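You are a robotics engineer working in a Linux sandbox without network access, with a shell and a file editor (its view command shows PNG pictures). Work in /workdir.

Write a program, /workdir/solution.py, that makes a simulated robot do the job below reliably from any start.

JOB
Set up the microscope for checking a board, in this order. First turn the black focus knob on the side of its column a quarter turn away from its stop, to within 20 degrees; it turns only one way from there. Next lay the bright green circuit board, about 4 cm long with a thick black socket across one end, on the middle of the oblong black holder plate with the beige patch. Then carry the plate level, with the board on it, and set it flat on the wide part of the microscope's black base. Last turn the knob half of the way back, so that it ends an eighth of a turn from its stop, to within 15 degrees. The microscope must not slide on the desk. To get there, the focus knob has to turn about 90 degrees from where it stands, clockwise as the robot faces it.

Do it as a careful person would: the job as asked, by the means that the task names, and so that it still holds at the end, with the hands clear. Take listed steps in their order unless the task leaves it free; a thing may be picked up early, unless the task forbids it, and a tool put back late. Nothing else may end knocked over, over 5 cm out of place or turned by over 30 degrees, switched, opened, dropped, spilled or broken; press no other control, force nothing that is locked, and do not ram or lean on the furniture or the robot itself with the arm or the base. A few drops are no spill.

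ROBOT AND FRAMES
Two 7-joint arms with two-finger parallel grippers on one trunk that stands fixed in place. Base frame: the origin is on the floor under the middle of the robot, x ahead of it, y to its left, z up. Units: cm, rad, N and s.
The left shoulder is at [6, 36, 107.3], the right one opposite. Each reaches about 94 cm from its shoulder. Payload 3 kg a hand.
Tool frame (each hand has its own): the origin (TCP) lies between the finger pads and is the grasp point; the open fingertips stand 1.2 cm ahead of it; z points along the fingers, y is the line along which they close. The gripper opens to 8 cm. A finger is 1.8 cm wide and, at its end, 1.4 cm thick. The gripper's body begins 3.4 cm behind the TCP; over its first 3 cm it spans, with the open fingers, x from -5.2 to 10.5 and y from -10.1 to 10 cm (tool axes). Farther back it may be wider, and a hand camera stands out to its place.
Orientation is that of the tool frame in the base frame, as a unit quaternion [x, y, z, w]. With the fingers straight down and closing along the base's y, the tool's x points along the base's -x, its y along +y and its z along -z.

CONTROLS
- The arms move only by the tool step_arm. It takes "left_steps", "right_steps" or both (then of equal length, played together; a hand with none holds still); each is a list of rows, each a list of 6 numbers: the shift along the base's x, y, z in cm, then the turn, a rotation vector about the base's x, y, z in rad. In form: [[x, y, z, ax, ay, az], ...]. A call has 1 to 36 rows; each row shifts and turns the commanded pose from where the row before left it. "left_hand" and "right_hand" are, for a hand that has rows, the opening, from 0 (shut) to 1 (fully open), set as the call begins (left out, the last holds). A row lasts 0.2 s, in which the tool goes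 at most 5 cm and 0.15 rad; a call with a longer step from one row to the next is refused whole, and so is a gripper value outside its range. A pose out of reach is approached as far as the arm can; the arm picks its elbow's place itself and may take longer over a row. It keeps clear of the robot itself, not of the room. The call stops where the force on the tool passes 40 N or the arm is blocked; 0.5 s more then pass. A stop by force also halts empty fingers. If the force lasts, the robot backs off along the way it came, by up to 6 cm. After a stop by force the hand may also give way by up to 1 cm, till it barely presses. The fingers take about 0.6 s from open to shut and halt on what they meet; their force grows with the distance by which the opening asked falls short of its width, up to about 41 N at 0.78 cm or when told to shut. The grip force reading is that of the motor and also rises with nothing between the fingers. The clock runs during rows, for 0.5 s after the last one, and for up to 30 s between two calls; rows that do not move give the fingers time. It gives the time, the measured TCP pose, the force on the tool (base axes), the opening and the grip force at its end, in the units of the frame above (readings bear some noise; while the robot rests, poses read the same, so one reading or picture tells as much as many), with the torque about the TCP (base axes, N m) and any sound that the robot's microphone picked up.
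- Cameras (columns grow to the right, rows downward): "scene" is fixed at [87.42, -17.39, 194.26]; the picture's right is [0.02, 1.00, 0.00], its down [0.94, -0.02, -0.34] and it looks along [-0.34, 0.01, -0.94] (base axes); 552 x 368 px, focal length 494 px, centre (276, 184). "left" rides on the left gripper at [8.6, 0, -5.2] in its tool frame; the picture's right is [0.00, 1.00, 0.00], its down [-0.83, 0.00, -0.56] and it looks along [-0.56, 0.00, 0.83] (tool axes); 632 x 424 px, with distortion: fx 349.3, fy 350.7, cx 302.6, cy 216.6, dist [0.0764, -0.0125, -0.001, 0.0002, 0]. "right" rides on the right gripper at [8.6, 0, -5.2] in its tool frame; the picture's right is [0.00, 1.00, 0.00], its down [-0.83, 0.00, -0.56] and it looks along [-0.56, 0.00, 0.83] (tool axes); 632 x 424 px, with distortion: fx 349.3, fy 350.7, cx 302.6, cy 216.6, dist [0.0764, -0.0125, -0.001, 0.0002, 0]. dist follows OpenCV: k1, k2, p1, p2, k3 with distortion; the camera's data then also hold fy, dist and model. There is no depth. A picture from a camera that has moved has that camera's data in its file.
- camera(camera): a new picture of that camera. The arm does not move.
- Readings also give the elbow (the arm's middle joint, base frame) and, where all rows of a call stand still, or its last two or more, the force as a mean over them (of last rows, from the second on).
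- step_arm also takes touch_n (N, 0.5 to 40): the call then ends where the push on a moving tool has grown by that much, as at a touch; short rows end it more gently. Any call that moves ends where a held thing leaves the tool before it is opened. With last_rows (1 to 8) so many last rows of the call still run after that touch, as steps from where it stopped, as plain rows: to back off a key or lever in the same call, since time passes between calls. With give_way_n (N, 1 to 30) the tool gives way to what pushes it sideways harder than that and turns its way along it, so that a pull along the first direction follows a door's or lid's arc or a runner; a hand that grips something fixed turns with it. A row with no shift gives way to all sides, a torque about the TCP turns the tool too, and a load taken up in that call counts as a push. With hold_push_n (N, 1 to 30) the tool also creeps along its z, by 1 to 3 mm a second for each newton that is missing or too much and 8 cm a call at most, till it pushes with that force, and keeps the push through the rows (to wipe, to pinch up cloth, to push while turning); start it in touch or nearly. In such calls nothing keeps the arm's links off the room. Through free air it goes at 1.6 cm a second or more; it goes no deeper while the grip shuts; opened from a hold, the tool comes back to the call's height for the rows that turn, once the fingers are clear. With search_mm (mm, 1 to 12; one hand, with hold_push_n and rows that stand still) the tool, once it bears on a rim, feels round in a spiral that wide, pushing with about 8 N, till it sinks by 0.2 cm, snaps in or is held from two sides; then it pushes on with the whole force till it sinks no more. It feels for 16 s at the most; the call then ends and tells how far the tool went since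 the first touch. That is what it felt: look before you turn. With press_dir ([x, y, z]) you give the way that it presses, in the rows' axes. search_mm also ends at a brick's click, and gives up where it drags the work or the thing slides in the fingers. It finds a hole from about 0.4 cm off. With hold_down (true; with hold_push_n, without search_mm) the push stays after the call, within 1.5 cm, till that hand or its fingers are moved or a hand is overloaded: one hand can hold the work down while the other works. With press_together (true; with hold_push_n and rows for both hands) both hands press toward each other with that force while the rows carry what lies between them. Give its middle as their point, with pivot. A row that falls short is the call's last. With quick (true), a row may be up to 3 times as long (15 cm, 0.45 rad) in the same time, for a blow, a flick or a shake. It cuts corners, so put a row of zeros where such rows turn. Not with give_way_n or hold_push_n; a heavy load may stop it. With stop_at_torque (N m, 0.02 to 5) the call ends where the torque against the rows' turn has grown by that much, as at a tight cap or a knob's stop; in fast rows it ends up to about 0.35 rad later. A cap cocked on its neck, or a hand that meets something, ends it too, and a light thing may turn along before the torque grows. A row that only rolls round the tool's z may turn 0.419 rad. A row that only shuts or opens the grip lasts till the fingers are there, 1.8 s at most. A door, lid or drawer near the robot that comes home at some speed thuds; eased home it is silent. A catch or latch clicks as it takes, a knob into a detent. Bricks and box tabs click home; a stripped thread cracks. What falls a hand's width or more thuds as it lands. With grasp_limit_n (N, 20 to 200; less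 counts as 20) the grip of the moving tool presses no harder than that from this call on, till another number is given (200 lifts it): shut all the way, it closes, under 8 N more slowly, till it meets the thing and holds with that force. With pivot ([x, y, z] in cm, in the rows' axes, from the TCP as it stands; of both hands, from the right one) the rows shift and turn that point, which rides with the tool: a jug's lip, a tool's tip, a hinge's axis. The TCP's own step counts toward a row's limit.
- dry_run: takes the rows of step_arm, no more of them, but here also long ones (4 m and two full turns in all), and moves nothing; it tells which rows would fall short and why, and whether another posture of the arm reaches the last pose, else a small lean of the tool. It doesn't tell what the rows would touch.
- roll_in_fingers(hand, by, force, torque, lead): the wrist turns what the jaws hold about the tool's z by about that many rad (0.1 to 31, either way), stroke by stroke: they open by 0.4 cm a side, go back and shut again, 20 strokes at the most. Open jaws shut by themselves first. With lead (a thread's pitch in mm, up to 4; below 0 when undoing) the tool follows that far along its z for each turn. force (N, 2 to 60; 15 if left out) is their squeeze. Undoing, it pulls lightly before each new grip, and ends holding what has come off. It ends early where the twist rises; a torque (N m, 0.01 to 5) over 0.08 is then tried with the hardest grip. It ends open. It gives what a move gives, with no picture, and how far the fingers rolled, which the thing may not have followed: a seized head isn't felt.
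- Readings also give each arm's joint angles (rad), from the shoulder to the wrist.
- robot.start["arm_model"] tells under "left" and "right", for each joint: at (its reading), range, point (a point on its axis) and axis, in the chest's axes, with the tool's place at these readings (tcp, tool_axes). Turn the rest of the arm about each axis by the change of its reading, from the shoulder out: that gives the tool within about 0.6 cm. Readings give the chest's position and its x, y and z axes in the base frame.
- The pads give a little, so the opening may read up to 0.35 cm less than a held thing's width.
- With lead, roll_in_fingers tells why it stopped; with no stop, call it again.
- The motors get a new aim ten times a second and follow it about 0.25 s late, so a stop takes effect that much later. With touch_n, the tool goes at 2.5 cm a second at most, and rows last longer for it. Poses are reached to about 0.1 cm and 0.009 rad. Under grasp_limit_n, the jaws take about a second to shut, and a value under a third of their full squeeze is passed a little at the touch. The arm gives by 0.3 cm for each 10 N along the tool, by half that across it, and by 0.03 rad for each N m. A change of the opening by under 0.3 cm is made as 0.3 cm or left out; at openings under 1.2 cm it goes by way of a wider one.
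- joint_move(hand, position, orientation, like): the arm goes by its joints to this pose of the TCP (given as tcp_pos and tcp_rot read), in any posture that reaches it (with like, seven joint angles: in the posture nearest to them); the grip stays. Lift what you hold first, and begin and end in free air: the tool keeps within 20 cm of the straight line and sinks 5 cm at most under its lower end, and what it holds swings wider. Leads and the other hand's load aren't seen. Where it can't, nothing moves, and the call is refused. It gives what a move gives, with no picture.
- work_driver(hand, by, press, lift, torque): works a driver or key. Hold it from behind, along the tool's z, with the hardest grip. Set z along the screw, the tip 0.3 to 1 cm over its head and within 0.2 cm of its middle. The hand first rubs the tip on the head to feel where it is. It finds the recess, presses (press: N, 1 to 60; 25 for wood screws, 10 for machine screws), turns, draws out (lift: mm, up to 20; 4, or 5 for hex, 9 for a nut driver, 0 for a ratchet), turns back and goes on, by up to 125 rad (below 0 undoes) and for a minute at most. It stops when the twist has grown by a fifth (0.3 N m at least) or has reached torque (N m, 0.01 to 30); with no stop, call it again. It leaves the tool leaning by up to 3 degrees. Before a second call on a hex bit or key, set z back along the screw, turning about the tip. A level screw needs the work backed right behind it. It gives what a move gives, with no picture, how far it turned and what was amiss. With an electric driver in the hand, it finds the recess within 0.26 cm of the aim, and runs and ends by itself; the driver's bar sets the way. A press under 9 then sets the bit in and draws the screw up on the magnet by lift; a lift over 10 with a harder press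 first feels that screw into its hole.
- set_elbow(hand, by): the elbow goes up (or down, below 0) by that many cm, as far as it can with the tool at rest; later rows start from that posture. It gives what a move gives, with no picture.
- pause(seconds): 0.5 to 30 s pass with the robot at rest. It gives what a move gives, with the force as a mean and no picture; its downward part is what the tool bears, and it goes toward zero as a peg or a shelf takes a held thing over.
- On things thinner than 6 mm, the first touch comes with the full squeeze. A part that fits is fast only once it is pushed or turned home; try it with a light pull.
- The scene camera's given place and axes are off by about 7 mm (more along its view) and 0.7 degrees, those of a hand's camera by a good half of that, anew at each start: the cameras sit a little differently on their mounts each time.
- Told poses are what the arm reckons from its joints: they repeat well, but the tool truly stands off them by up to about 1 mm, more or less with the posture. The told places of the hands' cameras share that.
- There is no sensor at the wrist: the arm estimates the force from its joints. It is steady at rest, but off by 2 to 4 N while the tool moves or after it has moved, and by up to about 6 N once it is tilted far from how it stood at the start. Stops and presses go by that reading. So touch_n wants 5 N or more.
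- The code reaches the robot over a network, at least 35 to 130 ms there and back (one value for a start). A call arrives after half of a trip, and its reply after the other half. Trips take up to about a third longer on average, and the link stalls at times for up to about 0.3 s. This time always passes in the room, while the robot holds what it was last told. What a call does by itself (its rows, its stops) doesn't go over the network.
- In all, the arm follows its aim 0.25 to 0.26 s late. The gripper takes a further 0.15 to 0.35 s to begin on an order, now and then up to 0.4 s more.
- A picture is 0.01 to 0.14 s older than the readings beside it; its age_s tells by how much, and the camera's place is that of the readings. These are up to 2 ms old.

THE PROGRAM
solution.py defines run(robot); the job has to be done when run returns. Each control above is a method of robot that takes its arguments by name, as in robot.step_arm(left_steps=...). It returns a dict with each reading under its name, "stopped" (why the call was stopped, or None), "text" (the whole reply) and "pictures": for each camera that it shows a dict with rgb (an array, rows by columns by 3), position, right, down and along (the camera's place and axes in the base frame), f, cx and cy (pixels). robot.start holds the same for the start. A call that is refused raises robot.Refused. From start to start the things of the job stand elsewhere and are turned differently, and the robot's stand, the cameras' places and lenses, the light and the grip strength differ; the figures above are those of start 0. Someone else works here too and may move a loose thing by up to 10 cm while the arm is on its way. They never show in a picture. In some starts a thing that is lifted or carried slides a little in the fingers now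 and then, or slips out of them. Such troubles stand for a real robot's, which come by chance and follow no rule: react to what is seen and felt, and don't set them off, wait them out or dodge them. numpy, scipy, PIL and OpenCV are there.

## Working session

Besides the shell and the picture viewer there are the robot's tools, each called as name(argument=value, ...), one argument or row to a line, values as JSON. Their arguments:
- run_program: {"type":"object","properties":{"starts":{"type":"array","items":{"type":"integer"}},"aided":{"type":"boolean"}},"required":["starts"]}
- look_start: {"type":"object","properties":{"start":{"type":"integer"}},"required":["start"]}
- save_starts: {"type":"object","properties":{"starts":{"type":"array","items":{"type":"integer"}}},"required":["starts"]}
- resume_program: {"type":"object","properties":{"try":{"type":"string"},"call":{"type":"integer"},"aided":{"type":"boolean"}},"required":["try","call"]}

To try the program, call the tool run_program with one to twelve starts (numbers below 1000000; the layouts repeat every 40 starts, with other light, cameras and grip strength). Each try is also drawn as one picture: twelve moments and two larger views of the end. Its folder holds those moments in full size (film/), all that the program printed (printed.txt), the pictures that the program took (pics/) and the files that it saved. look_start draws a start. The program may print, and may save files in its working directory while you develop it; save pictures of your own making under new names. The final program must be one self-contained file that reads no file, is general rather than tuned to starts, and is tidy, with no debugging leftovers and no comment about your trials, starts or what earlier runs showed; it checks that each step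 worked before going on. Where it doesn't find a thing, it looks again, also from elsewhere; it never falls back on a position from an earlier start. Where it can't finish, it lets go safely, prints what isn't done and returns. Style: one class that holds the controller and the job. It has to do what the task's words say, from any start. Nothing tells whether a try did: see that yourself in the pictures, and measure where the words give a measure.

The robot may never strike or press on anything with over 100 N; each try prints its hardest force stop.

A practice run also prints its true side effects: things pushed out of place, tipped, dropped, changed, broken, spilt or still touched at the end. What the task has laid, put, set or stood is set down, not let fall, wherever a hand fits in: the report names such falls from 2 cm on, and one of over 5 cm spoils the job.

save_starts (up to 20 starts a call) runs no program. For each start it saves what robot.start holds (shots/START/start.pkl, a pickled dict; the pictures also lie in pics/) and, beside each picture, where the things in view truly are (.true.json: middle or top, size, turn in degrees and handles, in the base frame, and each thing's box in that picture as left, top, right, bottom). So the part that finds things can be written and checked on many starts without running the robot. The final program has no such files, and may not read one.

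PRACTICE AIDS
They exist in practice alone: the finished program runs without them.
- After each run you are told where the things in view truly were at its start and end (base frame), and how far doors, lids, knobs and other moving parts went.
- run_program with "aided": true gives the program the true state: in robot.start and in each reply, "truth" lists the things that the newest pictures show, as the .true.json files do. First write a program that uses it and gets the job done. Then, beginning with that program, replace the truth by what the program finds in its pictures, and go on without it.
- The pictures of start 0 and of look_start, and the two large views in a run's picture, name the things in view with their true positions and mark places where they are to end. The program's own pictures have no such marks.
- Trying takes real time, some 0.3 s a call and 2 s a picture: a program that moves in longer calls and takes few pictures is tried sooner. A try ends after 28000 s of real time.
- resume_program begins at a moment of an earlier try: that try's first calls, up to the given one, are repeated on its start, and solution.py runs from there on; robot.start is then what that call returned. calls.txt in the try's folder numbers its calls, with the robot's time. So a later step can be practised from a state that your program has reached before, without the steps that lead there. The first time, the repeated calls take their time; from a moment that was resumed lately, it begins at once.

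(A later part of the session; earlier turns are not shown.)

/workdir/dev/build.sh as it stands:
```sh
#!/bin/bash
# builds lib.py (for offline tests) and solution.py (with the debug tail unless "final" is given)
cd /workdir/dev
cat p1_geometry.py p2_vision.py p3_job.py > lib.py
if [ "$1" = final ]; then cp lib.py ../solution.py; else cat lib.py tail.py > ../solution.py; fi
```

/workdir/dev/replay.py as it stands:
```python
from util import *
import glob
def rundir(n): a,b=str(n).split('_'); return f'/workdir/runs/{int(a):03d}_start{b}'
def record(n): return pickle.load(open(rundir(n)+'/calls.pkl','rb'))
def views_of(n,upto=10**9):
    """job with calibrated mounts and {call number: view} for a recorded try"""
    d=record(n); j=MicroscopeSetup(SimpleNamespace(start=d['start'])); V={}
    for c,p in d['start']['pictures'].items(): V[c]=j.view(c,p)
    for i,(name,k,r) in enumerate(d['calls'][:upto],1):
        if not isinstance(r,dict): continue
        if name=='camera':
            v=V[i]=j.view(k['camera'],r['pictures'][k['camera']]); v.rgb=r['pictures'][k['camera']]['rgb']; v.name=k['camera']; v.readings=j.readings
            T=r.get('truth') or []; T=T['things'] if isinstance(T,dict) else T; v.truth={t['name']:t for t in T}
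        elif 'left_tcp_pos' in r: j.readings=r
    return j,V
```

```bash
cd /workdir/dev && ./build.sh final && wc -l /workdir/solution.py && python3 -c "import ast;ast.parse(open('/workdir/solution.py').read())" && cat /workdir/solution.py | sed -n 1,420p
```

```text
1581 /workdir/solution.py
"""Sets up the stereo microscope: knob a quarter turn, board on plate, plate on base, knob half back.

Things are found by colour patterns, measured by fitting the outlines of their shapes to the hand
cameras' pictures, and reached on paths that are checked against a model of the arms and the desk.
Lengths are in cm, angles in rad unless a name says degrees; a pose is a 4 x 4 matrix.
"""
from itertools import product
from types import SimpleNamespace

import cv2
import numpy as np
from scipy import ndimage
from scipy.optimize import linprog
from scipy.spatial import ConvexHull
from scipy.spatial.transform import Rotation

HANDS = ("left", "right")
X, Y, Z = np.eye(3)
STILL = [0.0] * 6

USUAL_DESK_HEIGHT = 76.0        # a first guess; pictures and touch correct it
TIP = 1.2                       # from the TCP to the fingertips
PAD = 0.85                      # half of a finger's width
FULL_OPENING = 8.0
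HOVER = 10.0                    # how far back along its fingers a hand looks before it grips
REACH = 80.5                    # from a shoulder to the point 20.7 behind the TCP
LEANING = 0.08                  # a thing tilted by more than this leans on something
LOOSE = 0.14                    # a plate that sags by more than this has to be taken anew
TALLEST = 36.0                  # what the desk is taken to carry until it has been surveyed

# The microscope's frame: on the desk under the column, x toward the eyepieces, the knob toward -y.
BASE_TOP = 1.6
KNOB = np.array([0.0, -4.33, 20.0])
KNOB_WIDTH = 4.1
RISE_PER_DEGREE = 1 / 60        # the knob and the head climb the column as the knob turns
PLATE_SPOT = 10.0               # x of the plate's middle on the wide part of the base

# The plate's frame: under its middle, x toward the beige patch.
PLATE_SIZE = np.array([14.7, 7.28, 0.83])
PLATE_CORNERS = np.array(list(product([-1, 1], [-1, 1], [0]))) * PLATE_SIZE / 2
PLATE_MIDDLE = np.array([0.0, 0.2, PLATE_SIZE[2]])      # of the free top, beside the raised edge
PLATE_FIELD = np.array(list(product([-2.5, 2.5], [-2.2, 2.2], [0.83, 1.05])))     # round the board
PLATE_ROOM = np.array(list(product(np.arange(-9, 9.1, 1.5), np.arange(-6, 6.1, 1.5), [0])))
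FIRM_GRIP = 3.6                 # x of a grip that bears the plate's weight well
END_GRIP = 6.2                  # x of a weaker one that gets the plate under the microscope's head

# The board's frame: under its middle, x toward the socket.
BOARD_SIZE = np.array([4.2, 3.8])
SOCKET = np.array([1.72, 0.08, 0.0])
SOCKET_SIZE = np.array([0.85, 3.12, 0.7])


# ---------------------------------------------------------------- geometry

def unit(v):
    return v / np.linalg.norm(v, axis=-1, keepdims=True)


def pose(position=(0, 0, 0), turn=(0, 0, 0)):
    """The pose with this position and rotation vector."""
    result = np.eye(4)
    result[:3, :3] = Rotation.from_rotvec(turn).as_matrix()
    result[:3, 3] = position
    return result


def facing(position, z, y):
    """The pose at a position with these z and y axes."""
    result = pose(position)
    result[:3, :3] = np.stack([np.cross(y, z), y, z], 1)
    return result


def shifted(frame, shift):
    return pose(shift) @ frame


def backed(tool, distance=HOVER):
    return shifted(tool, -distance * tool[:3, 2])


def level(frame, height):
    """The upright pose at a height that has a frame's place and heading."""
    return pose([*frame[:2, 3], height], heading(frame) * Z)


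def inverse(frame):
    return np.linalg.inv(frame)


def carry(frame, points):
    """Points given in a frame (or in each of many), in the axes that the frame is given in."""
    return points @ np.swapaxes(frame[..., :3, :3], -1, -2) + frame[..., None, :3, 3]


def height_on(frame, top, points):
    """The heights at some points of the plane that lies at z = top in a frame."""
    return carry(frame, carry(inverse(frame), points) * [1, 1, 0] + top * Z)[..., 2]


def heading(frame):
    return np.arctan2(frame[1, 0], frame[0, 0])


def tilt(frame):
    return np.hypot(frame[2, 0], frame[2, 1])


def wrapped(angle):
    return (angle + np.pi) % (2 * np.pi) - np.pi


def difference(start, end):
    """Shift and rotation vector, in base axes, that lead from start to end (or many of them)."""
    turn = end[..., :3, :3] @ np.swapaxes(start[..., :3, :3], -1, -2)
    vector = Rotation.from_matrix(turn.reshape(-1, 3, 3)).as_rotvec().reshape(turn.shape[:-1])
    return end[..., :3, 3] - start[..., :3, 3], vector


def gap(start, end):
    """Distance and angle between two poses."""
    return tuple(np.linalg.norm(part, axis=-1) for part in difference(start, end))


def between(keys, step, turn):
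    """Fills in paths (n, k, 4, 4) with evenly spaced poses; also gives the keys' new indices."""
    poses, indices = [keys[:, 0]], [0]
    for k in range(keys.shape[1] - 1):
        start = keys[:, k]
        shift, vector = difference(start, keys[:, k + 1])
        count = int(max(np.linalg.norm(shift, axis=1).max() / step,
                        np.linalg.norm(vector, axis=1).max() / turn)) + 1
        for share in np.arange(1, count + 1) / count:
            filled = start.copy()
            filled[:, :3, :3] = Rotation.from_rotvec(vector * share).as_matrix() @ start[:, :3, :3]
            filled[:, :3, 3] += shift * share
            poses.append(filled)
        indices.append(len(poses) - 1)
    return np.stack(poses, 1), indices


def shortfall(value, wanted):
    """A cost that grows from 0 to 1 as a value sinks from what is wanted to nothing."""
    return np.maximum(1 - value / wanted, 0) ** 2


def batches(items, size):
    return [items[first:first + size] for first in range(0, len(items), size)]


def lattice(*axes):
    """All points whose coordinates are taken from these lists."""
    return np.array(list(product(*axes)), float)


def to_box(points, middle, half):
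    beyond = np.abs(points - middle) - half
    return np.linalg.norm(np.maximum(beyond, 0), axis=-1) + np.minimum(beyond.max(-1), 0)


def to_drum(points, x, y, radius, bottom, top):
    side = np.hypot(points[..., 0] - x, points[..., 1] - y) - radius
    end = np.maximum(bottom - points[..., 2], points[..., 2] - top)
    return np.hypot(np.maximum(side, 0), np.maximum(end, 0)) + np.minimum(np.maximum(side, end), 0)


def to_rod(points, start, end, radius):
    start, span = np.array(start), np.subtract(end, start)
    share = np.clip((points - start) @ span / (span @ span), 0, 1)
    return np.linalg.norm(points - start - share[..., None] * span, axis=-1) - radius


def outside_base(points):
    """How far points of the microscope's frame lie outside its base, seen from above."""
    x, y = points[..., 0], np.abs(points[..., 1])
    return np.max([x - 15.9, -2.9 - x, y - 14.2, 0.843 * y - 0.538 * x - 5.05], 0)


def to_microscope(points, rise):
    """Distance of points of the microscope's frame from all of it above the base but the knob."""
    head = points - rise * Z
    return np.min([to_drum(points, 0, 0, 1.5, 0, 33.6),
                   to_drum(points, 0, 0, 2.3, 0, 3.2),
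                   to_box(head, (0, 0, 20), (2.55, 2.55, 3)),
                   to_box(head, (4, 0.3, 19.3), (3, 1.5, 1.2)),
                   to_drum(head, 9.3, 0.73, 4.2, 12.2, 14.2),
                   to_drum(head, 9.3, 0.73, 3.8, 13, 27.1),
                   to_rod(head, (10.5, 3.3, 26.3), (15.7, 3.9, 31.9), 1.8),
                   to_rod(head, (10.5, -1.85, 26.3), (15.7, -2.45, 31.9), 1.8)], 0)


# ---------------------------------------------------------------- the arms

BALL = unit(lattice(*[[-1, 0, 1]] * 3)[np.arange(27) != 13])


def beads(start, end, count, radius):
    return np.c_[np.linspace(start, end, count), np.full(count, radius)]


# Spheres (x, y, z, radius) that cover the hand, its camera and the wrist, in the tool's frame.
HAND_SPHERES = np.vstack(
    [beads((x, -8.9, -4.7), (x, 8.9, -4.7), 9, 1.3) for x in (-1, 1)]
    + [beads((0, -8, -7), (0, 8, -7), 7, 2.4), beads((0, -7.5, -11.5), (0, 7.5, -11.5), 4, 2.8),
       beads((-4.1, -1.1, -5.5), (-4.1, 1.1, -5.5), 2, 1.3),
       beads((-4.1, -1.1, -7.5), (-4.1, 1.1, -7.5), 2, 1.3),
       beads((9.3, -1, -6.3), (9.3, 1, -6.3), 2, 1.8), beads((3.5, 0, -9), (7, 0, -7.3), 3, 1.0),
       beads((0, 0, -13), (0, 0, -15.5), 2, 4.9), beads((0, 0, -19), (0, 0, -25), 3, 5.4)])


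def finger_spheres(opening):
    finger = np.array([[0, 0.7, 0.3, 0.9], [0, 1.4, -1.2, 1.0], [0, 1.9, -2.8, 1.1]])
    finger[:, 1] += opening / 2
    return np.vstack([finger, finger * [1, -1, 1, 1]])


def finger_corners(opening):
    finger = np.vstack([lattice([-1, 1], [-0.1, 1.5], [1.35]),
                        lattice([-1.25, 1.25], [-0.1, 2.9], [-3])])
    finger[:, 1] += opening / 2
    return [finger, finger * [1, -1, 1]]


def top_grip(spot, yaw, lean, width, play, lift, force, cost):
    """A grip from above on a thing lying flat, the hand leaning toward its camera.

    The fingers open by play on each side, and their tips stay lift above what they touched.
    """
    height = lift + TIP * np.cos(lean) + PAD * abs(np.sin(lean))
    tool = pose(spot, yaw * Z) @ facing(height * Z, [-np.sin(lean), 0, -np.cos(lean)], -Y)
    return SimpleNamespace(tool=tool, width=width, opening=min(width + 2 * play, FULL_OPENING),
                           lift=lift, force=force, cost=cost)


def read_arm(start, hand):
    """The arm's joints in the base frame, from the robot's own model."""
    model = start["arm_model"][hand]
    chest = pose(start["chest position"])
    chest[:3, :3] = np.transpose(start["chest axes"])
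    axes = unit(np.array(model["axis"]) @ chest[:3, :3].T)
    tool = pose(model["tcp"], Rotation.from_matrix(np.transpose(model["tool_axes"])).as_rotvec())
    low, high = np.transpose(model["range"])
    return SimpleNamespace(zero=np.array(model["at"]), low=low, high=high, axes=axes,
                           points=carry(chest, np.array(model["point"])), tool=chest @ tool,
                           skews=[np.cross(np.eye(3), axis) for axis in axes],
                           side=1 if hand == "left" else -1)


def forward(arm, joints):
    """Tool poses, and the joints' points and axes, for postures (n, 7)."""
    frame = np.tile(np.eye(4), (len(joints), 1, 1))
    points, axes = [], []
    for j, skew in enumerate(arm.skews):
        turn = frame[:, :3, :3]
        points.append(turn @ arm.points[j] + frame[:, :3, 3])
        axes.append(turn @ arm.axes[j])
        angle = (joints[:, j] - arm.zero[j])[:, None, None]
        turn = turn @ (np.eye(3) + np.sin(angle) * skew + (1 - np.cos(angle)) * (skew @ skew))
        frame[:, :3, :3] = turn
        frame[:, :3, 3] = points[-1] - turn @ arm.points[j]
    return frame @ arm.tool, np.stack(points, 1), np.stack(axes, 1)


def solve(arm, goals, joints, rounds):
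    """Moves postures toward tool poses by least joint motion, as the robot does; also the miss."""
    lever = 30.0
    for done in range(rounds + 1):
        tool, points, axes = forward(arm, joints)
        shift = goals[:, :3, 3] - tool[:, :3, 3]
        if done == rounds:
            twist = np.linalg.norm(goals[:, :3, :3] - tool[:, :3, :3], axis=(1, 2))
            return joints, np.linalg.norm(shift, axis=1) + 10 * twist
        error = np.c_[shift / lever, np.cross(tool[:, :3, :3], goals[:, :3, :3], axis=1).sum(2) / 2]
        jacobian = np.concatenate([np.cross(axes, tool[:, None, :3, 3] - points) / lever, axes], 2)
        damping = (1e-4 + 0.05 * (error ** 2).sum(1))[:, None, None] * np.eye(6)
        step = jacobian @ np.linalg.solve(jacobian.transpose(0, 2, 1) @ jacobian + damping,
                                          error[..., None])
        joints = np.clip(joints + np.clip(step[..., 0], -0.4, 0.4), arm.low, arm.high)


LINK_RADII = np.array([5.2, 5.8, 3.6, 3.8, 5.2, 6, 6, 6.2, 6.2, 6.5])


def link_spheres(arm, points, axes):
    """Middles (n, 10, 3) of the spheres that cover forearm, elbow and upper arm."""
    wrist, elbow = points[:, 4], points[:, 3]
    along = axes[:, 4] * np.sign((axes[:, 4] * (wrist - elbow)).sum(1))[:, None]
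    bulge = -arm.side * axes[:, 5]
    forearm = [wrist - back * along + out * bulge
               for back, out in ((0, 0), (0, 7), (8, 9), (13, 8), (18, 4), (22, 0), (29, 0))]
    return np.stack(forearm + [elbow + 5.5 * axes[:, 3], elbow - 5.5 * axes[:, 3],
                               0.7 * points[:, 2] + 0.3 * points[:, 1]], 1)


# ---------------------------------------------------------------- shapes of the things

DARK, PLAIN, LIGHT = -1, 0, 1


def lathe(origin, axis, profile, sides=24):
    """Corners of a round body; the profile lists (distance along the axis, radius)."""
    axis = unit(np.array(axis, float))
    across = unit(np.cross(axis, Z if abs(axis[2]) < 0.99 else X))
    angles = np.arange(sides) * 2 * np.pi / sides
    ring = np.outer(np.cos(angles), across) + np.outer(np.sin(angles), np.cross(axis, across))
    return np.vstack([np.add(origin, along * axis) + radius * ring for along, radius in profile])


def slab(corners, bottom, top, radius=0.02, bevel=0.0):
    """Corners of a flat body whose outline runs round these points at some radius."""
    profile = [(bottom, radius - bevel), (bottom + bevel, radius),
               (top - bevel, radius), (top, radius - bevel)]
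    return np.vstack([lathe((x, y, 0), Z, profile, 16) for x, y in corners])


def solid(corners, shade, rises=False):
    """A convex part of a thing, with its faces and the edges between them."""
    hull = ConvexHull(corners)
    face, k = np.divmod(np.arange(hull.neighbors.size), 3)
    edges = np.c_[hull.simplices[face, (k + 1) % 3], hull.simplices[face, (k + 2) % 3],
                  face, hull.neighbors[face, k]]
    return SimpleNamespace(corners=corners, faces=hull.equations, shade=shade, rises=rises,
                           planes=np.unique(hull.equations.round(4), axis=0),
                           edges=edges[edges[:, 2] < edges[:, 3]], middle=corners.mean(0))


def microscope_parts():
    head = (9.31, 0.74, 0)
    fixed = [(np.vstack([slab(lattice([13.57], [-11.88, 11.88]), 0, 1.55, 2.32, 0.2),
                         slab(lattice([-0.81], [-3.05, 3.05]), 0, 1.55, 2.04, 0.2)]), DARK),
             (lathe((0, 0, 0), Z, [(1.5, 2.15), (2.8, 2.15), (3.2, 1.5)]), PLAIN),
             (lathe((0, 0, 0), Z, [(3.2, 1.49), (33.1, 1.49)]), PLAIN)]
    rising = [(slab(lattice([-2.23, 2.23], [-2.23, 2.23]), 17.05, 22.95, 0.3, 0.2), DARK),
              (lathe((0, 0, 20), -Y, [(3.87, 1.87), (4.06, 2.07), (4.6, 2.07), (4.8, 1.87)]), DARK),
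              (lathe((0, 0, 20), -Y, [(2.5, 0.95), (3.87, 0.95)]), DARK),
              (slab(lattice([2.2, 6.5], [-0.96, 1.52]), 18.2, 20.57, 0.2, 0.12), DARK),
              (lathe(head, Z, [(12.6, 4.15), (14.17, 4.15)]), DARK),
              (lathe(head, Z, [(15.33, 3.53), (17.34, 3.53)]), DARK),
              (lathe(head, Z, [(14.17, 3.28), (22.5, 3.28)]), LIGHT),
              (lathe(head, Z, [(22.5, 3.28), (23.2, 3.79), (26.23, 3.79), (27.2, 2.82)]), LIGHT)]
    for side in (-1, 1):
        top, down = (16.12, 0.73 + 3.16 * side, 32.42), (-0.64, -0.06 * side, -0.7)
        rising += [(lathe(top, down, [(0, 1.47), (2.57, 1.47)]), DARK),
                   (lathe(top, down, [(2.57, 1.29), (9.5, 1.29)]), LIGHT)]
    return [solid(*part) for part in fixed] + [solid(*part, rises=True) for part in rising]


def plate_parts():
    length, width, top = PLATE_SIZE
    body = lattice([-1, 1], [-1, 1]) * [length / 2 - 0.6, width / 2 - 0.6]
    strip = lattice([-7.15, -1.47], [-0.73, 2.18])
    patch = [(1.32, 1.83), (4.12, 2.83), (4.76, 0.47), (4.4, -1.17), (2.79, -1.45), (1.37, -0.84)]
    tape = [(0.82, -1.12), (1.37, -0.78), (7.46, -1.14), (8.29, -2.09), (8.32, -3.12), (0.9, -2.78)]
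    return [solid(slab(body, 0, top, 0.6, 0.12), DARK)] + [
        solid(slab(corners, top, top + thickness), LIGHT)
        for corners, thickness in ((strip, 0.02), (patch, 0.06), (tape, 0.04))]


def board_parts():
    card = [(-2.1, 1.87), (1.3, 1.78), (1.43, -1.82), (-1.68, -1.47)]
    socket = SOCKET[:2] + lattice([-0.5, 0.5], [-0.5, 0.5]) * SOCKET_SIZE[:2]
    pads = lattice([-1.33, 0], [-0.4, 1.25])
    return [solid(slab(card, 0, 0.16), PLAIN), solid(slab(socket, 0, SOCKET_SIZE[2]), DARK),
            solid(slab(pads, 0.16, 0.18), LIGHT)]


def loose_thing(name, parts, pattern, size, cell):
    """What is known of the plate or the board; sure tells whether its pose has just been seen."""
    return SimpleNamespace(name=name, parts=parts, pattern=pattern, half=size / 2, cell=cell,
                           corners=np.vstack([part.corners for part in parts]),
                           pose=None, sure=False, misses=[])


# Colours to be found on and round a thing: colour, height, weight and spots in the thing's frame.
MICROSCOPE_PATTERN = [
    ("drab", 1.5, 2, [(x, y) for x, y in lattice(range(0, 16, 3), range(-12, 13, 3))
                      if outside_base(np.array([x, y])) < -1]),
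    ("dark", 1.5, 2, [(14, -11), (14, 11), (14, -7), (14, 7), (10, -9), (10, 9), (6, -6), (6, 6),
                      (14.5, 0), (2, -4), (2, 4)]),
    ("desk", 0, 2, [(x, side * (0.64 * x + 9.5)) for x in range(0, 13, 3) for side in (-1, 1)]
     + [(19, y) for y in range(-12, 13, 6)]),
    ("drab", 13.5, 1, lattice([7, 11.5], [-1.5, 3])),
    ("dark", 20, 1, [(-1, -1), (-1, 1), (1, -1), (1, 1), (0, -3.5), (4, 0)]),
    ("white", 25, 2, lattice([7.5, 9.3, 11], [-1, 0.7, 2.5])),
    ("dark", 31.5, 1.5, [(15.3, -2.4), (15.3, 3.9)]),
    ("drab", 31.5, 0.5, [(0, 0)])]
PLATE_PATTERN = [
    ("grey", 0.8, 2, lattice([-6.3, -4.7, -3.1], [-2.5, -0.8, 0.8, 2.5])),
    ("dark", 0.8, 1, [(6, 0.5), (6, 2.3), (-6, -2.5), (-4, -2.5), (0, 2.8), (-1, -2.8)]),
    ("beige", 0.8, 2.5, [(3, 0), (3.5, 1.3), (3.8, 0), (3, 1), (3, -2), (4.7, -2), (6.3, -2.1)]),
    ("desk", 0.4, 2, np.vstack([lattice(range(-6, 7, 3), [-4.9, 4.9]),
                                lattice([-8.7, 9.2], [-1, 2])]))]
BOARD_PATTERN = [
    ("green", 0.2, 3, [(-1.6, 1.4), (-1.6, 0), (-1.2, -1), (-0.4, -1.1), (0.3, -1.1), (0.3, 0),
                       (0.3, 1.3), (-0.6, 1.5)]),
    ("pale", 0.2, 1, np.vstack([lattice([-1, -0.35], [-0.1, 0.45, 1]), lattice([1], [-0.7, 0.7])])),
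    ("grey", 0.6, 1.5, lattice([1.75], [-1, 0, 1.1])),
    ("ground", 0.2, 3, [(-1.7, 2.4), (-0.4, 2.4), (0.9, 2.3), (-1.3, -2.1), (-0.1, -2.2), (1.1, -2.3),
                        (-2.6, 1.5), (-2.4, 0.2), (-2.3, -1.1), (2.9, -1.1), (2.9, 1.2)])]

# Edges of a dark finger pad: start, end and the way out of the pad, y counted from its inner face.
PAD_EDGES = np.array([[(0.83, 0.952, 0.98), (0.83, 0.954, -0.29), Y],
                      [(0.65, 0.808, -0.41), (-0.75, 0.803, -0.41), Y],
                      [(0.785, 0.1, 1.18), (0.785, 0.65, 1.18), Z],
                      [(-0.83, 0.1, -0.41), (-0.83, 0.55, -0.41), -X]])


# ---------------------------------------------------------------- pictures

def ramp(value, start, end):
    return np.clip((value - start) / (end - start), 0, 1)


def colour_maps(rgb):
    """How well each pixel fits each colour, with the orange desk as the measure of the light."""
    image = cv2.GaussianBlur(rgb.astype(np.float32), (0, 0), 0.7) + 1
    r, g, b = cv2.split(image)
    orange = (r > 90) & (b < 0.6 * r) & (g < 0.75 * r) & (g > 0.42 * r) & (g > b)
    if orange.mean() > 0.02:
        usual = np.array([200, 118, 74], np.float32)
```

run_program(
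  starts=[1010,1011,1012,1013,1014,1015,1016,1017,1018,1019],
  aided=false,
)

```text
start 1010: the program ran to its end; ended at 215 s after 127 calls; force stops 0; side effects: none; picture: runs/022_start1010/film.png
truly, at the start (base frame, cm): focus knob middle [80.9, -12.4, 96.0], turned to -0.0 degrees (shut 0.0, open 300.0); green test board middle [80.0, 14.6, 76.3], turned -122.0 degrees; board holder top [67.0, 11.4, 76.8], turned 131.0 degrees; black board holder middle [67.3, 11.7, 76.5], turned 131.0 degrees; stereo microscope middle [74.4, -16.6, 92.6], turned 180.0 degrees; microscope light key middle [80.9, -16.5, 109.4], slid to -0.0 (shut 0.0, open 0.2); microscope head middle [72.7, -17.1, 97.2], slid to -0.0 (shut 0.0, open 5.0)
truly, at the end (base frame, cm): focus knob middle [80.9, -12.4, 96.7], turned to 43.7 degrees (shut 0.0, open 300.0); green test board middle [71.0, -15.6, 78.8], turned 179.0 degrees; board holder top [70.7, -15.6, 78.4], turned 90.0 degrees; black board holder middle [71.1, -15.6, 78.1], turned 90.0 degrees; stereo microscope middle [74.4, -16.6, 92.6], turned 180.0 degrees
truly, parts that move: focus knob turns from 0 (shut) to 300 (open) degrees: -0 at the start, -0 to 89.7 on the way, 43.7 at the end; microscope light key slides from 0 (shut) to 2 (open) mm: -0 at the start, -0 to -0 on the way, -0 at the end; microscope head slides from 0 (shut) to 50 (open) mm: -0 at the start, -0 to 15 on the way, 7.3 at the end; alcohol pump dish slides from 0 (shut) to 6 (open) mm: -0 at the start, -0 to -0 on the way, -0 at the end; first organiser lid turns from 0 (shut) to 120 (open) degrees: -0 at the start, -0 to -0 on the way, -0 at the end; second organiser lid turns from 0 (shut) to 120 (open) degrees: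 -0 at the start, -0 to -0 on the way, -0 at the end
The microscope is set up.

start 1011: the program ran to its end; ended at 305 s after 170 calls; force stops 0; side effects: none; picture: runs/022_start1011/film.png
truly, at the start (base frame, cm): focus knob middle [42.6, -23.4, 96.0], turned to -0.0 degrees (shut 0.0, open 300.0); green test board middle [44.1, 20.4, 76.3], turned -115.0 degrees; board holder top [46.8, 28.6, 76.8], turned 175.0 degrees; black board holder middle [46.8, 29.0, 76.5], turned 175.0 degrees; stereo microscope middle [49.0, -19.1, 92.6], turned 1.0 degrees; microscope light key middle [42.5, -19.3, 109.4], slid to -0.0 (shut 0.0, open 0.2); microscope head middle [50.7, -18.6, 97.2], slid to -0.0 (shut 0.0, open 5.0)
truly, at the end (base frame, cm): focus knob middle [42.6, -23.4, 96.7], turned to 43.6 degrees (shut 0.0, open 300.0); green test board middle [52.8, -17.0, 78.8], turned 0.0 degrees; board holder top [52.8, -17.0, 78.4], turned -89.0 degrees; black board holder middle [52.4, -17.0, 78.1], turned -89.0 degrees; stereo microscope middle [49.0, -19.1, 92.6], turned 1.0 degrees; microscope light key middle [42.5, -19.3, 109.4], slid to -0.0 (shut 0.0, open 0.2); microscope head middle [50.7, -18.6, 97.9], slid to 0.73 (shut 0.0, open 5.0)
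truly, parts that move: focus knob turns from 0 (shut) to 300 (open) degrees: -0 at the start, -0 to 89.7 on the way, 43.6 at the end; microscope light key slides from 0 (shut) to 2 (open) mm: -0 at the start, -0 to -0 on the way, -0 at the end; microscope head slides from 0 (shut) to 50 (open) mm: -0 at the start, -0 to 14.9 on the way, 7.3 at the end; alcohol pump dish slides from 0 (shut) to 6 (open) mm: -0 at the start, -0 to -0 on the way, -0 at the end; heating plate knob turns from 0 (shut) to 90 (open) degrees: 0 at the start, 0 to 0 on the way, 0 at the end; first organiser lid turns from 0 (shut) to 120 (open) degrees: -0 at the start, -0 to -0 on the way, -0 at the end; second organiser lid turns from 0 (shut) to 120 (open) degrees: -0 at the start, -0 to -0 on the way, -0 at the end; third organiser lid turns from 0 (shut) to 120 (open) degrees: -0 at the start, -0 to -0 on the way, -0 at the end
The holder plate has slid by about 11 degrees in the fingers.
The holder plate has slid by about 4 degrees in the fingers.
The microscope is set up.

start 1012: the program ran to its end; ended at 215 s after 129 calls; force stops 0; side effects: none; picture: runs/022_start1012/film.png
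truly, at the start (base frame, cm): focus knob middle [76.2, -11.6, 96.0], turned to -0.0 degrees (shut 0.0, open 300.0); green test board middle [72.4, 22.5, 76.3], turned 39.0 degrees; board holder top [78.7, 10.2, 76.8], turned 84.0 degrees; black board holder middle [79.1, 10.2, 76.5], turned 84.0 degrees; stereo microscope middle [69.4, -15.2, 92.6], turned 176.0 degrees; microscope light key middle [75.9, -15.7, 109.4], slid to -0.0 (shut 0.0, open 0.2); microscope head middle [67.6, -15.7, 97.2], slid to -0.0 (shut 0.0, open 5.0)
truly, at the end (base frame, cm): focus knob middle [76.2, -11.6, 96.7], turned to 43.4 degrees (shut 0.0, open 300.0); green test board middle [65.5, -14.2, 78.8], turned 176.0 degrees; board holder top [65.6, -14.2, 78.4], turned 85.0 degrees; black board holder middle [66.0, -14.2, 78.1], turned 85.0 degrees; stereo microscope middle [69.4, -15.2, 92.6], turned 176.0 degrees
truly, parts that move: focus knob turns from 0 (shut) to 300 (open) degrees: -0 at the start, -0 to 89 on the way, 43.4 at the end; microscope light key slides from 0 (shut) to 2 (open) mm: -0 at the start, -0 to -0 on the way, -0 at the end; microscope head slides from 0 (shut) to 50 (open) mm: -0 at the start, -0 to 14.8 on the way, 7.2 at the end; alcohol pump dish slides from 0 (shut) to 6 (open) mm: -0 at the start, -0 to -0 on the way, -0 at the end; first organiser lid turns from 0 (shut) to 120 (open) degrees: -0 at the start, -0 to -0 on the way, -0 at the end; second organiser lid turns from 0 (shut) to 120 (open) degrees: -0 at the start, -0 to -0 on the way, -0 at the end; third organiser lid turns from 0 (shut) to 120 (open) degrees: -0 at the start, -0 to -0 on the way, -0 at the end
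The microscope is set up.

start 1013: the program ran to its end; ended at 304 s after 178 calls; force stops 0; side effects: none; picture: runs/022_start1013/film.png
truly, at the start (base frame, cm): focus knob middle [94.3, -8.1, 96.0], turned to -0.0 degrees (shut 0.0, open 300.0); green test board middle [47.3, 9.5, 76.3], turned 70.0 degrees; board holder top [62.6, 16.8, 76.8], turned -58.0 degrees; black board holder middle [62.3, 16.6, 76.5], turned -58.0 degrees; stereo microscope middle [92.6, -15.6, 92.6], turned -135.0 degrees
truly, at the end (base frame, cm): focus knob middle [94.3, -8.1, 96.7], turned to 43.2 degrees (shut 0.0, open 300.0); green test board middle [89.3, -17.1, 78.8], turned 45.0 degrees; board holder top [89.0, -17.4, 78.4], turned 134.0 degrees; black board holder middle [89.3, -17.1, 78.1], turned 134.0 degrees; stereo microscope middle [92.6, -15.6, 92.6], turned -135.0 degrees
truly, parts that move: focus knob turns from 0 (shut) to 300 (open) degrees: -0 at the start, -0 to 89.3 on the way, 43.2 at the end; microscope head slides from 0 (shut) to 50 (open) mm: -0 at the start, -0 to 14.9 on the way, 7.2 at the end; microscope light key slides from 0 (shut) to 2 (open) mm: -0 at the start, -0 to -0 on the way, -0 at the end; alcohol pump dish slides from 0 (shut) to 6 (open) mm: -0 at the start, -0 to -0 on the way, -0 at the end; fifth organiser lid turns from 0 (shut) to 120 (open) degrees: -0 at the start, -0 to -0 on the way, -0 at the end; fourth organiser lid turns from 0 (shut) to 120 (open) degrees: -0 at the start, -0 to -0 on the way, -0 at the end; third organiser lid turns from 0 (shut) to 120 (open) degrees: -0 at the start, -0 to -0 on the way, -0 at the end; second organiser lid turns from 0 (shut) to 120 (open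) degrees: -0 at the start, -0 to -0 on the way, -0 at the end
The microscope is set up.

start 1014: the program ran to its end; ended at 232 s after 132 calls; force stops 0; side effects: none; picture: runs/022_start1014/film.png
truly, at the start (base frame, cm): focus knob middle [80.9, -12.4, 96.0], turned to -0.0 degrees (shut 0.0, open 300.0); green test board middle [76.3, 33.1, 76.3], turned 117.0 degrees; board holder top [74.5, 12.5, 76.8], turned 44.0 degrees; black board holder middle [74.8, 12.2, 76.5], turned 44.0 degrees; stereo microscope middle [74.4, -16.6, 92.6], turned 180.0 degrees; microscope light key middle [80.9, -16.5, 109.4], slid to -0.0 (shut 0.0, open 0.2); microscope head middle [72.7, -17.1, 97.2], slid to -0.0 (shut 0.0, open 5.0)
truly, at the end (base frame, cm): focus knob middle [80.9, -12.4, 96.7], turned to 43.2 degrees (shut 0.0, open 300.0); green test board middle [71.1, -16.1, 78.8], turned -3.0 degrees; board holder top [71.2, -16.1, 78.4], turned -91.0 degrees; black board holder middle [70.8, -16.1, 78.1], turned -91.0 degrees; stereo microscope middle [74.4, -16.6, 92.6], turned 180.0 degrees
truly, parts that move: focus knob turns from 0 (shut) to 300 (open) degrees: -0 at the start, -0 to 89.2 on the way, 43.2 at the end; microscope light key slides from 0 (shut) to 2 (open) mm: -0 at the start, -0 to -0 on the way, -0 at the end; microscope head slides from 0 (shut) to 50 (open) mm: -0 at the start, -0 to 14.9 on the way, 7.2 at the end; alcohol pump dish slides from 0 (shut) to 6 (open) mm: -0 at the start, -0 to -0 on the way, -0 at the end; first organiser lid turns from 0 (shut) to 120 (open) degrees: -0 at the start, -0 to -0 on the way, -0 at the end; second organiser lid turns from 0 (shut) to 120 (open) degrees: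 -0 at the start, -0 to -0 on the way, -0 at the end; third organiser lid turns from 0 (shut) to 120 (open) degrees: -0 at the start, -0 to -0 on the way, -0 at the end; fourth organiser lid turns from 0 (shut) to 120 (open) degrees: -0 at the start, -0 to -0 on the way, -0 at the end
The microscope is set up.

start 1015: the program ran to its end; ended at 240 s after 131 calls; force stops 0; side effects: none; picture: runs/022_start1015/film.png
truly, at the start (base frame, cm): focus knob middle [73.0, -15.1, 96.0], turned to -0.0 degrees (shut 0.0, open 300.0); green test board middle [77.1, 34.5, 76.3], turned -74.0 degrees; board holder top [66.4, 8.0, 76.8], turned -101.0 degrees; black board holder middle [66.0, 8.0, 76.5], turned -101.0 degrees; stereo microscope middle [68.1, -21.1, 92.6], turned -161.0 degrees; microscope light key middle [74.3, -19.0, 109.4], slid to -0.0 (shut 0.0, open 0.2); microscope head middle [66.7, -22.2, 97.2], slid to -0.0 (shut 0.0, open 5.0)
truly, at the end (base frame, cm): focus knob middle [73.0, -15.1, 96.7], turned to 43.3 degrees (shut 0.0, open 300.0); green test board middle [64.8, -21.6, 78.8], turned 18.0 degrees; board holder top [65.1, -21.5, 78.4], turned -72.0 degrees; black board holder middle [64.7, -21.7, 78.1], turned -72.0 degrees; stereo microscope middle [68.1, -21.1, 92.6], turned -161.0 degrees
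truly, parts that move: focus knob turns from 0 (shut) to 300 (open) degrees: -0 at the start, -0 to 89.2 on the way, 43.3 at the end; microscope light key slides from 0 (shut) to 2 (open) mm: -0 at the start, -0 to -0 on the way, -0 at the end; microscope head slides from 0 (shut) to 50 (open) mm: -0 at the start, -0 to 14.9 on the way, 7.2 at the end; alcohol pump dish slides from 0 (shut) to 6 (open) mm: -0 at the start, -0 to -0 on the way, -0 at the end; fifth organiser lid turns from 0 (shut) to 120 (open) degrees: -0 at the start, -0 to -0 on the way, -0 at the end; fourth organiser lid turns from 0 (shut) to 120 (open) degrees: -0 at the start, -0 to -0 on the way, -0 at the end; third organiser lid turns from 0 (shut) to 120 (open) degrees: -0 at the start, -0 to -0 on the way, -0 at the end; second organiser lid turns from 0 (shut) to 120 (open) degrees: -0 at the start, -0 to -0 on the way, -0 at the end
The microscope is set up.

start 1016: the program ran to its end; ended at 327 s after 208 calls; force stops 0; side effects: none; picture: runs/022_start1016/film.png
truly, at the start (base frame, cm): focus knob middle [80.9, -12.4, 96.0], turned to -0.0 degrees (shut 0.0, open 300.0); green test board middle [71.2, 42.5, 76.3], turned 46.0 degrees; board holder top [66.3, 23.2, 76.8], turned -99.0 degrees; black board holder middle [65.9, 23.3, 76.5], turned -99.0 degrees; stereo microscope middle [74.4, -16.6, 92.6], turned 180.0 degrees; microscope light key middle [80.9, -16.5, 109.4], slid to -0.0 (shut 0.0, open 0.2); microscope head middle [72.7, -17.1, 97.2], slid to -0.0 (shut 0.0, open 5.0)
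truly, at the end (base frame, cm): focus knob middle [80.9, -12.4, 96.7], turned to 42.4 degrees (shut 0.0, open 300.0); green test board middle [71.3, -15.8, 78.8], turned 1.0 degrees; board holder top [71.4, -16.0, 78.4], turned -89.0 degrees; black board holder middle [71.0, -16.0, 78.1], turned -89.0 degrees; stereo microscope middle [74.4, -16.6, 92.6], turned 180.0 degrees
truly, parts that move: focus knob turns from 0 (shut) to 300 (open) degrees: -0 at the start, -0 to 89.1 on the way, 42.4 at the end; microscope light key slides from 0 (shut) to 2 (open) mm: -0 at the start, -0 to -0 on the way, -0 at the end; microscope head slides from 0 (shut) to 50 (open) mm: -0 at the start, -0 to 14.8 on the way, 7.1 at the end; alcohol pump dish slides from 0 (shut) to 6 (open) mm: -0 at the start, -0 to -0 on the way, -0 at the end; first organiser lid turns from 0 (shut) to 120 (open) degrees: -0 at the start, -0 to -0 on the way, -0 at the end; second organiser lid turns from 0 (shut) to 120 (open) degrees: -0 at the start, -0 to -0 on the way, -0 at the end; fifth organiser lid turns from 0 (shut) to 120 (open) degrees: -0 at the start, -0 to -0 on the way, -0 at the end; fourth organiser lid turns from 0 (shut) to 120 (open) degrees: -0 at the start, -0 to -0 on the way, -0 at the end
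The microscope is set up.

start 1017: the program ran to its end; ended at 221 s after 130 calls; force stops 0; side effects: none; picture: runs/022_start1017/film.png
truly, at the start (base frame, cm): focus knob middle [82.3, -3.5, 96.0], turned to -0.0 degrees (shut 0.0, open 300.0); green test board middle [77.3, 14.7, 76.3], turned 19.0 degrees; board holder top [68.6, 17.8, 76.8], turned 89.0 degrees; black board holder middle [69.0, 17.8, 76.5], turned 89.0 degrees; stereo microscope middle [76.4, -8.5, 92.6], turned -172.0 degrees; microscope light key middle [82.8, -7.5, 109.4], slid to -0.0 (shut 0.0, open 0.2); microscope head middle [74.8, -9.2, 97.2], slid to -0.0 (shut 0.0, open 5.0)
truly, at the end (base frame, cm): focus knob middle [82.3, -3.5, 96.8], turned to 44.6 degrees (shut 0.0, open 300.0); green test board middle [72.7, -8.3, 78.8], turned 98.0 degrees; board holder top [72.4, -8.4, 78.4], turned 97.0 degrees; black board holder middle [72.8, -8.4, 78.1], turned 97.0 degrees; stereo microscope middle [76.4, -8.5, 92.6], turned -172.0 degrees
truly, parts that move: focus knob turns from 0 (shut) to 300 (open) degrees: -0 at the start, -0 to 89.7 on the way, 44.6 at the end; microscope light key slides from 0 (shut) to 2 (open) mm: -0 at the start, -0 to -0 on the way, -0 at the end; microscope head slides from 0 (shut) to 50 (open) mm: -0 at the start, -0 to 15 on the way, 7.4 at the end; first organiser lid turns from 0 (shut) to 120 (open) degrees: -0 at the start, -0 to -0 on the way, -0 at the end; second organiser lid turns from 0 (shut) to 120 (open) degrees: -0 at the start, -0 to -0 on the way, -0 at the end
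The microscope is set up.

start 1018: the program ran to its end; ended at 276 s after 154 calls; force stops 0; side effects: none; picture: runs/022_start1018/film.png
truly, at the start (base frame, cm): focus knob middle [80.9, -17.4, 96.0], turned to -0.0 degrees (shut 0.0, open 300.0); green test board middle [71.5, 21.4, 76.3], turned 92.0 degrees; board holder top [65.0, 3.9, 76.8], turned -147.0 degrees; black board holder middle [64.8, 4.2, 76.5], turned -147.0 degrees; stereo microscope middle [74.4, -21.6, 92.6], turned 180.0 degrees; microscope light key middle [80.9, -21.5, 109.4], slid to -0.0 (shut 0.0, open 0.2); microscope head middle [72.7, -22.1, 97.2], slid to -0.0 (shut 0.0, open 5.0)
truly, at the end (base frame, cm): focus knob middle [80.9, -17.4, 96.7], turned to 43.0 degrees (shut 0.0, open 300.0); green test board middle [71.0, -20.4, 78.8], turned 179.0 degrees; board holder top [71.5, -20.3, 78.4], turned -91.0 degrees; black board holder middle [71.1, -20.3, 78.1], turned -91.0 degrees; stereo microscope middle [74.4, -21.6, 92.6], turned 180.0 degrees
truly, parts that move: focus knob turns from 0 (shut) to 300 (open) degrees: -0 at the start, -0 to 89.6 on the way, 43 at the end; microscope light key slides from 0 (shut) to 2 (open) mm: -0 at the start, -0 to -0 on the way, -0 at the end; microscope head slides from 0 (shut) to 50 (open) mm: -0 at the start, -0 to 14.9 on the way, 7.2 at the end; alcohol pump dish slides from 0 (shut) to 6 (open) mm: -0 at the start, -0 to -0 on the way, -0 at the end; third organiser lid turns from 0 (shut) to 120 (open) degrees: -0 at the start, -0 to -0 on the way, -0 at the end; second organiser lid turns from 0 (shut) to 120 (open) degrees: -0 at the start, -0 to -0 on the way, -0 at the end; fourth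 organiser lid turns from 0 (shut) to 120 (open) degrees: -0 at the start, -0 to -0 on the way, -0 at the end; first organiser lid turns from 0 (shut) to 120 (open) degrees: -0 at the start, -0 to -0 on the way, -0 at the end
The microscope is set up.

start 1019: the program ran to its end; ended at 246 s after 145 calls; force stops 0; side effects: none; picture: runs/022_start1019/film.png
truly, at the start (base frame, cm): focus knob middle [90.5, 4.6, 96.0], turned to -0.0 degrees (shut 0.0, open 300.0); green test board middle [62.7, 25.5, 76.3], turned 82.0 degrees; board holder top [70.1, 19.8, 76.8], turned -128.0 degrees; black board holder middle [69.8, 20.0, 76.5], turned -128.0 degrees; stereo microscope middle [89.9, -3.1, 92.6], turned -127.0 degrees; alcohol pump dish middle [66.5, 44.5, 83.8], slid to -0.0 (shut 0.0, open 0.6)
truly, at the end (base frame, cm): focus knob middle [90.5, 4.6, 96.8], turned to 45.2 degrees (shut 0.0, open 300.0); green test board middle [87.0, -4.9, 78.8], turned 143.0 degrees; board holder top [87.3, -4.8, 78.4], turned -36.0 degrees; black board holder middle [87.1, -5.2, 78.1], turned -36.0 degrees; stereo microscope middle [89.9, -3.1, 92.6], turned -127.0 degrees
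truly, parts that move: focus knob turns from 0 (shut) to 300 (open) degrees: -0 at the start, -0 to 90.1 on the way, 45.2 at the end; alcohol pump dish slides from 0 (shut) to 6 (open) mm: -0 at the start, -0 to -0 on the way, -0 at the end; microscope light key slides from 0 (shut) to 2 (open) mm: -0 at the start, -0 to -0 on the way, -0 at the end; microscope head slides from 0 (shut) to 50 (open) mm: -0 at the start, -0 to 15 on the way, 7.5 at the end; first organiser lid turns from 0 (shut) to 120 (open) degrees: -0 at the start, -0 to -0 on the way, -0 at the end
The microscope is set up.
```

View /workdir/runs/022_start1011/film.png

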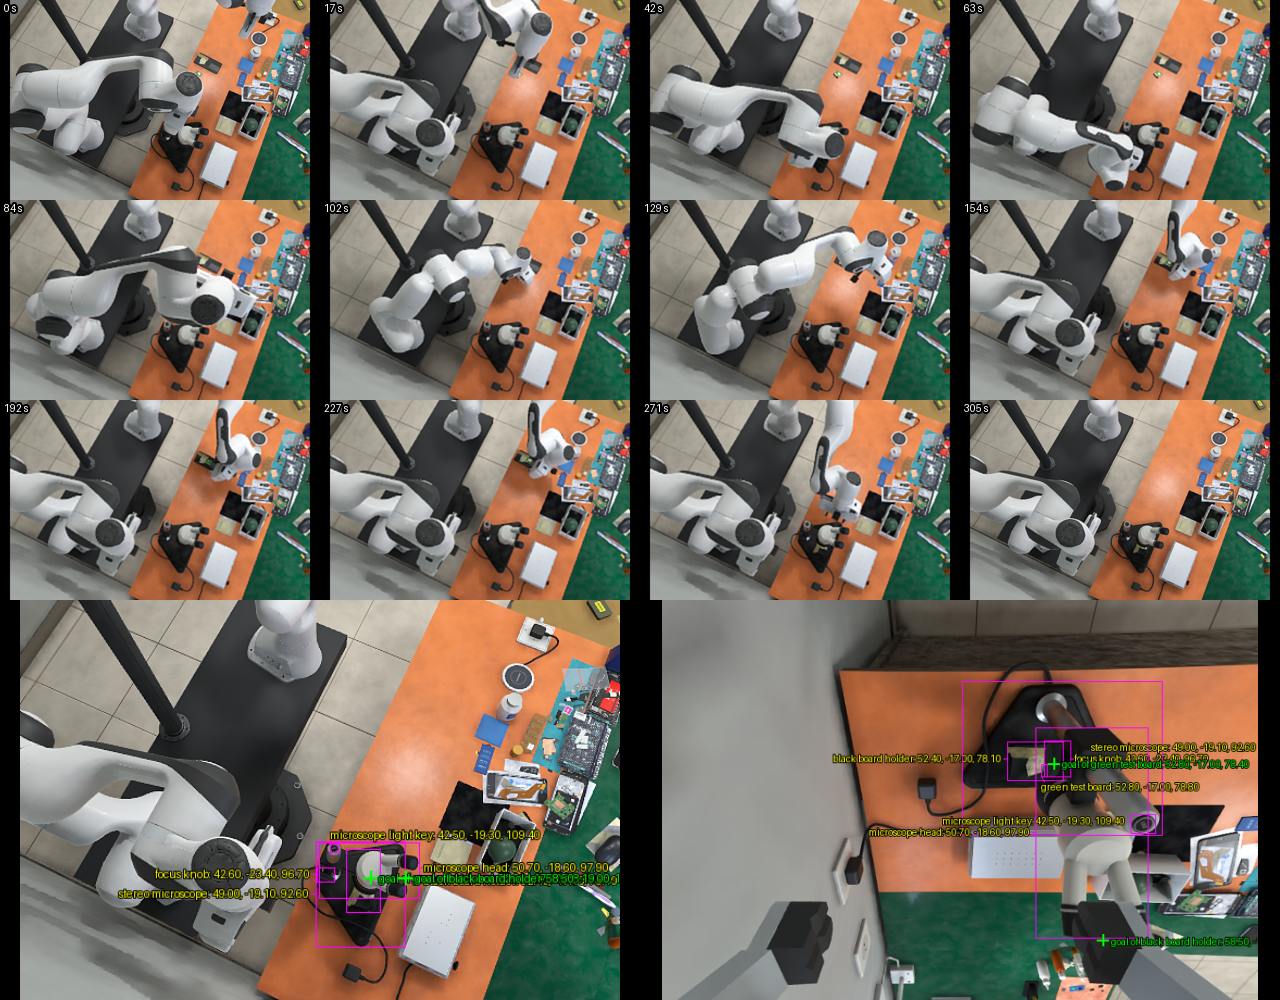

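```bash
cd /workdir/dev && cat fin.py | head -60; ls ../runs/022_start1016; cat ../runs/022_start1016/printed.txt
```

```text
"""final true offsets from the last truth in each aided try"""
from replay import *
import os
for g in sys.argv[1:]:
  for f in sorted(glob.glob(f'/workdir/runs/{g}/calls.pkl')):
    d=pickle.load(open(f,'rb')); L={}
    for n,k,r in d['calls']:
        if n=='camera':
            T=r.get('truth') or []; T=T['things'] if isinstance(T,dict) else T
            L.update({t['name']:t for t in T})
    if 'green test board' not in L: continue
    P,B=true_thing(L['black board holder']),true_thing(L['green test board']); M=true_scope(truth(int(f.split('start')[1].split('/')[0])%40))
    print(os.path.dirname(f)[-12:],'board in plate',(inverse(P)@B)[:2,3],'tilt',L['green test board']['tilt'],'plate in scope',(inverse(M)@P)[:2,3],'%.0f'%np.degrees(heading(inverse(M)@P)),'tilt',L['black board holder']['tilt'])
calls.txt
film
film.png
pics
printed.txt
solution.py
The microscope is set up.
```

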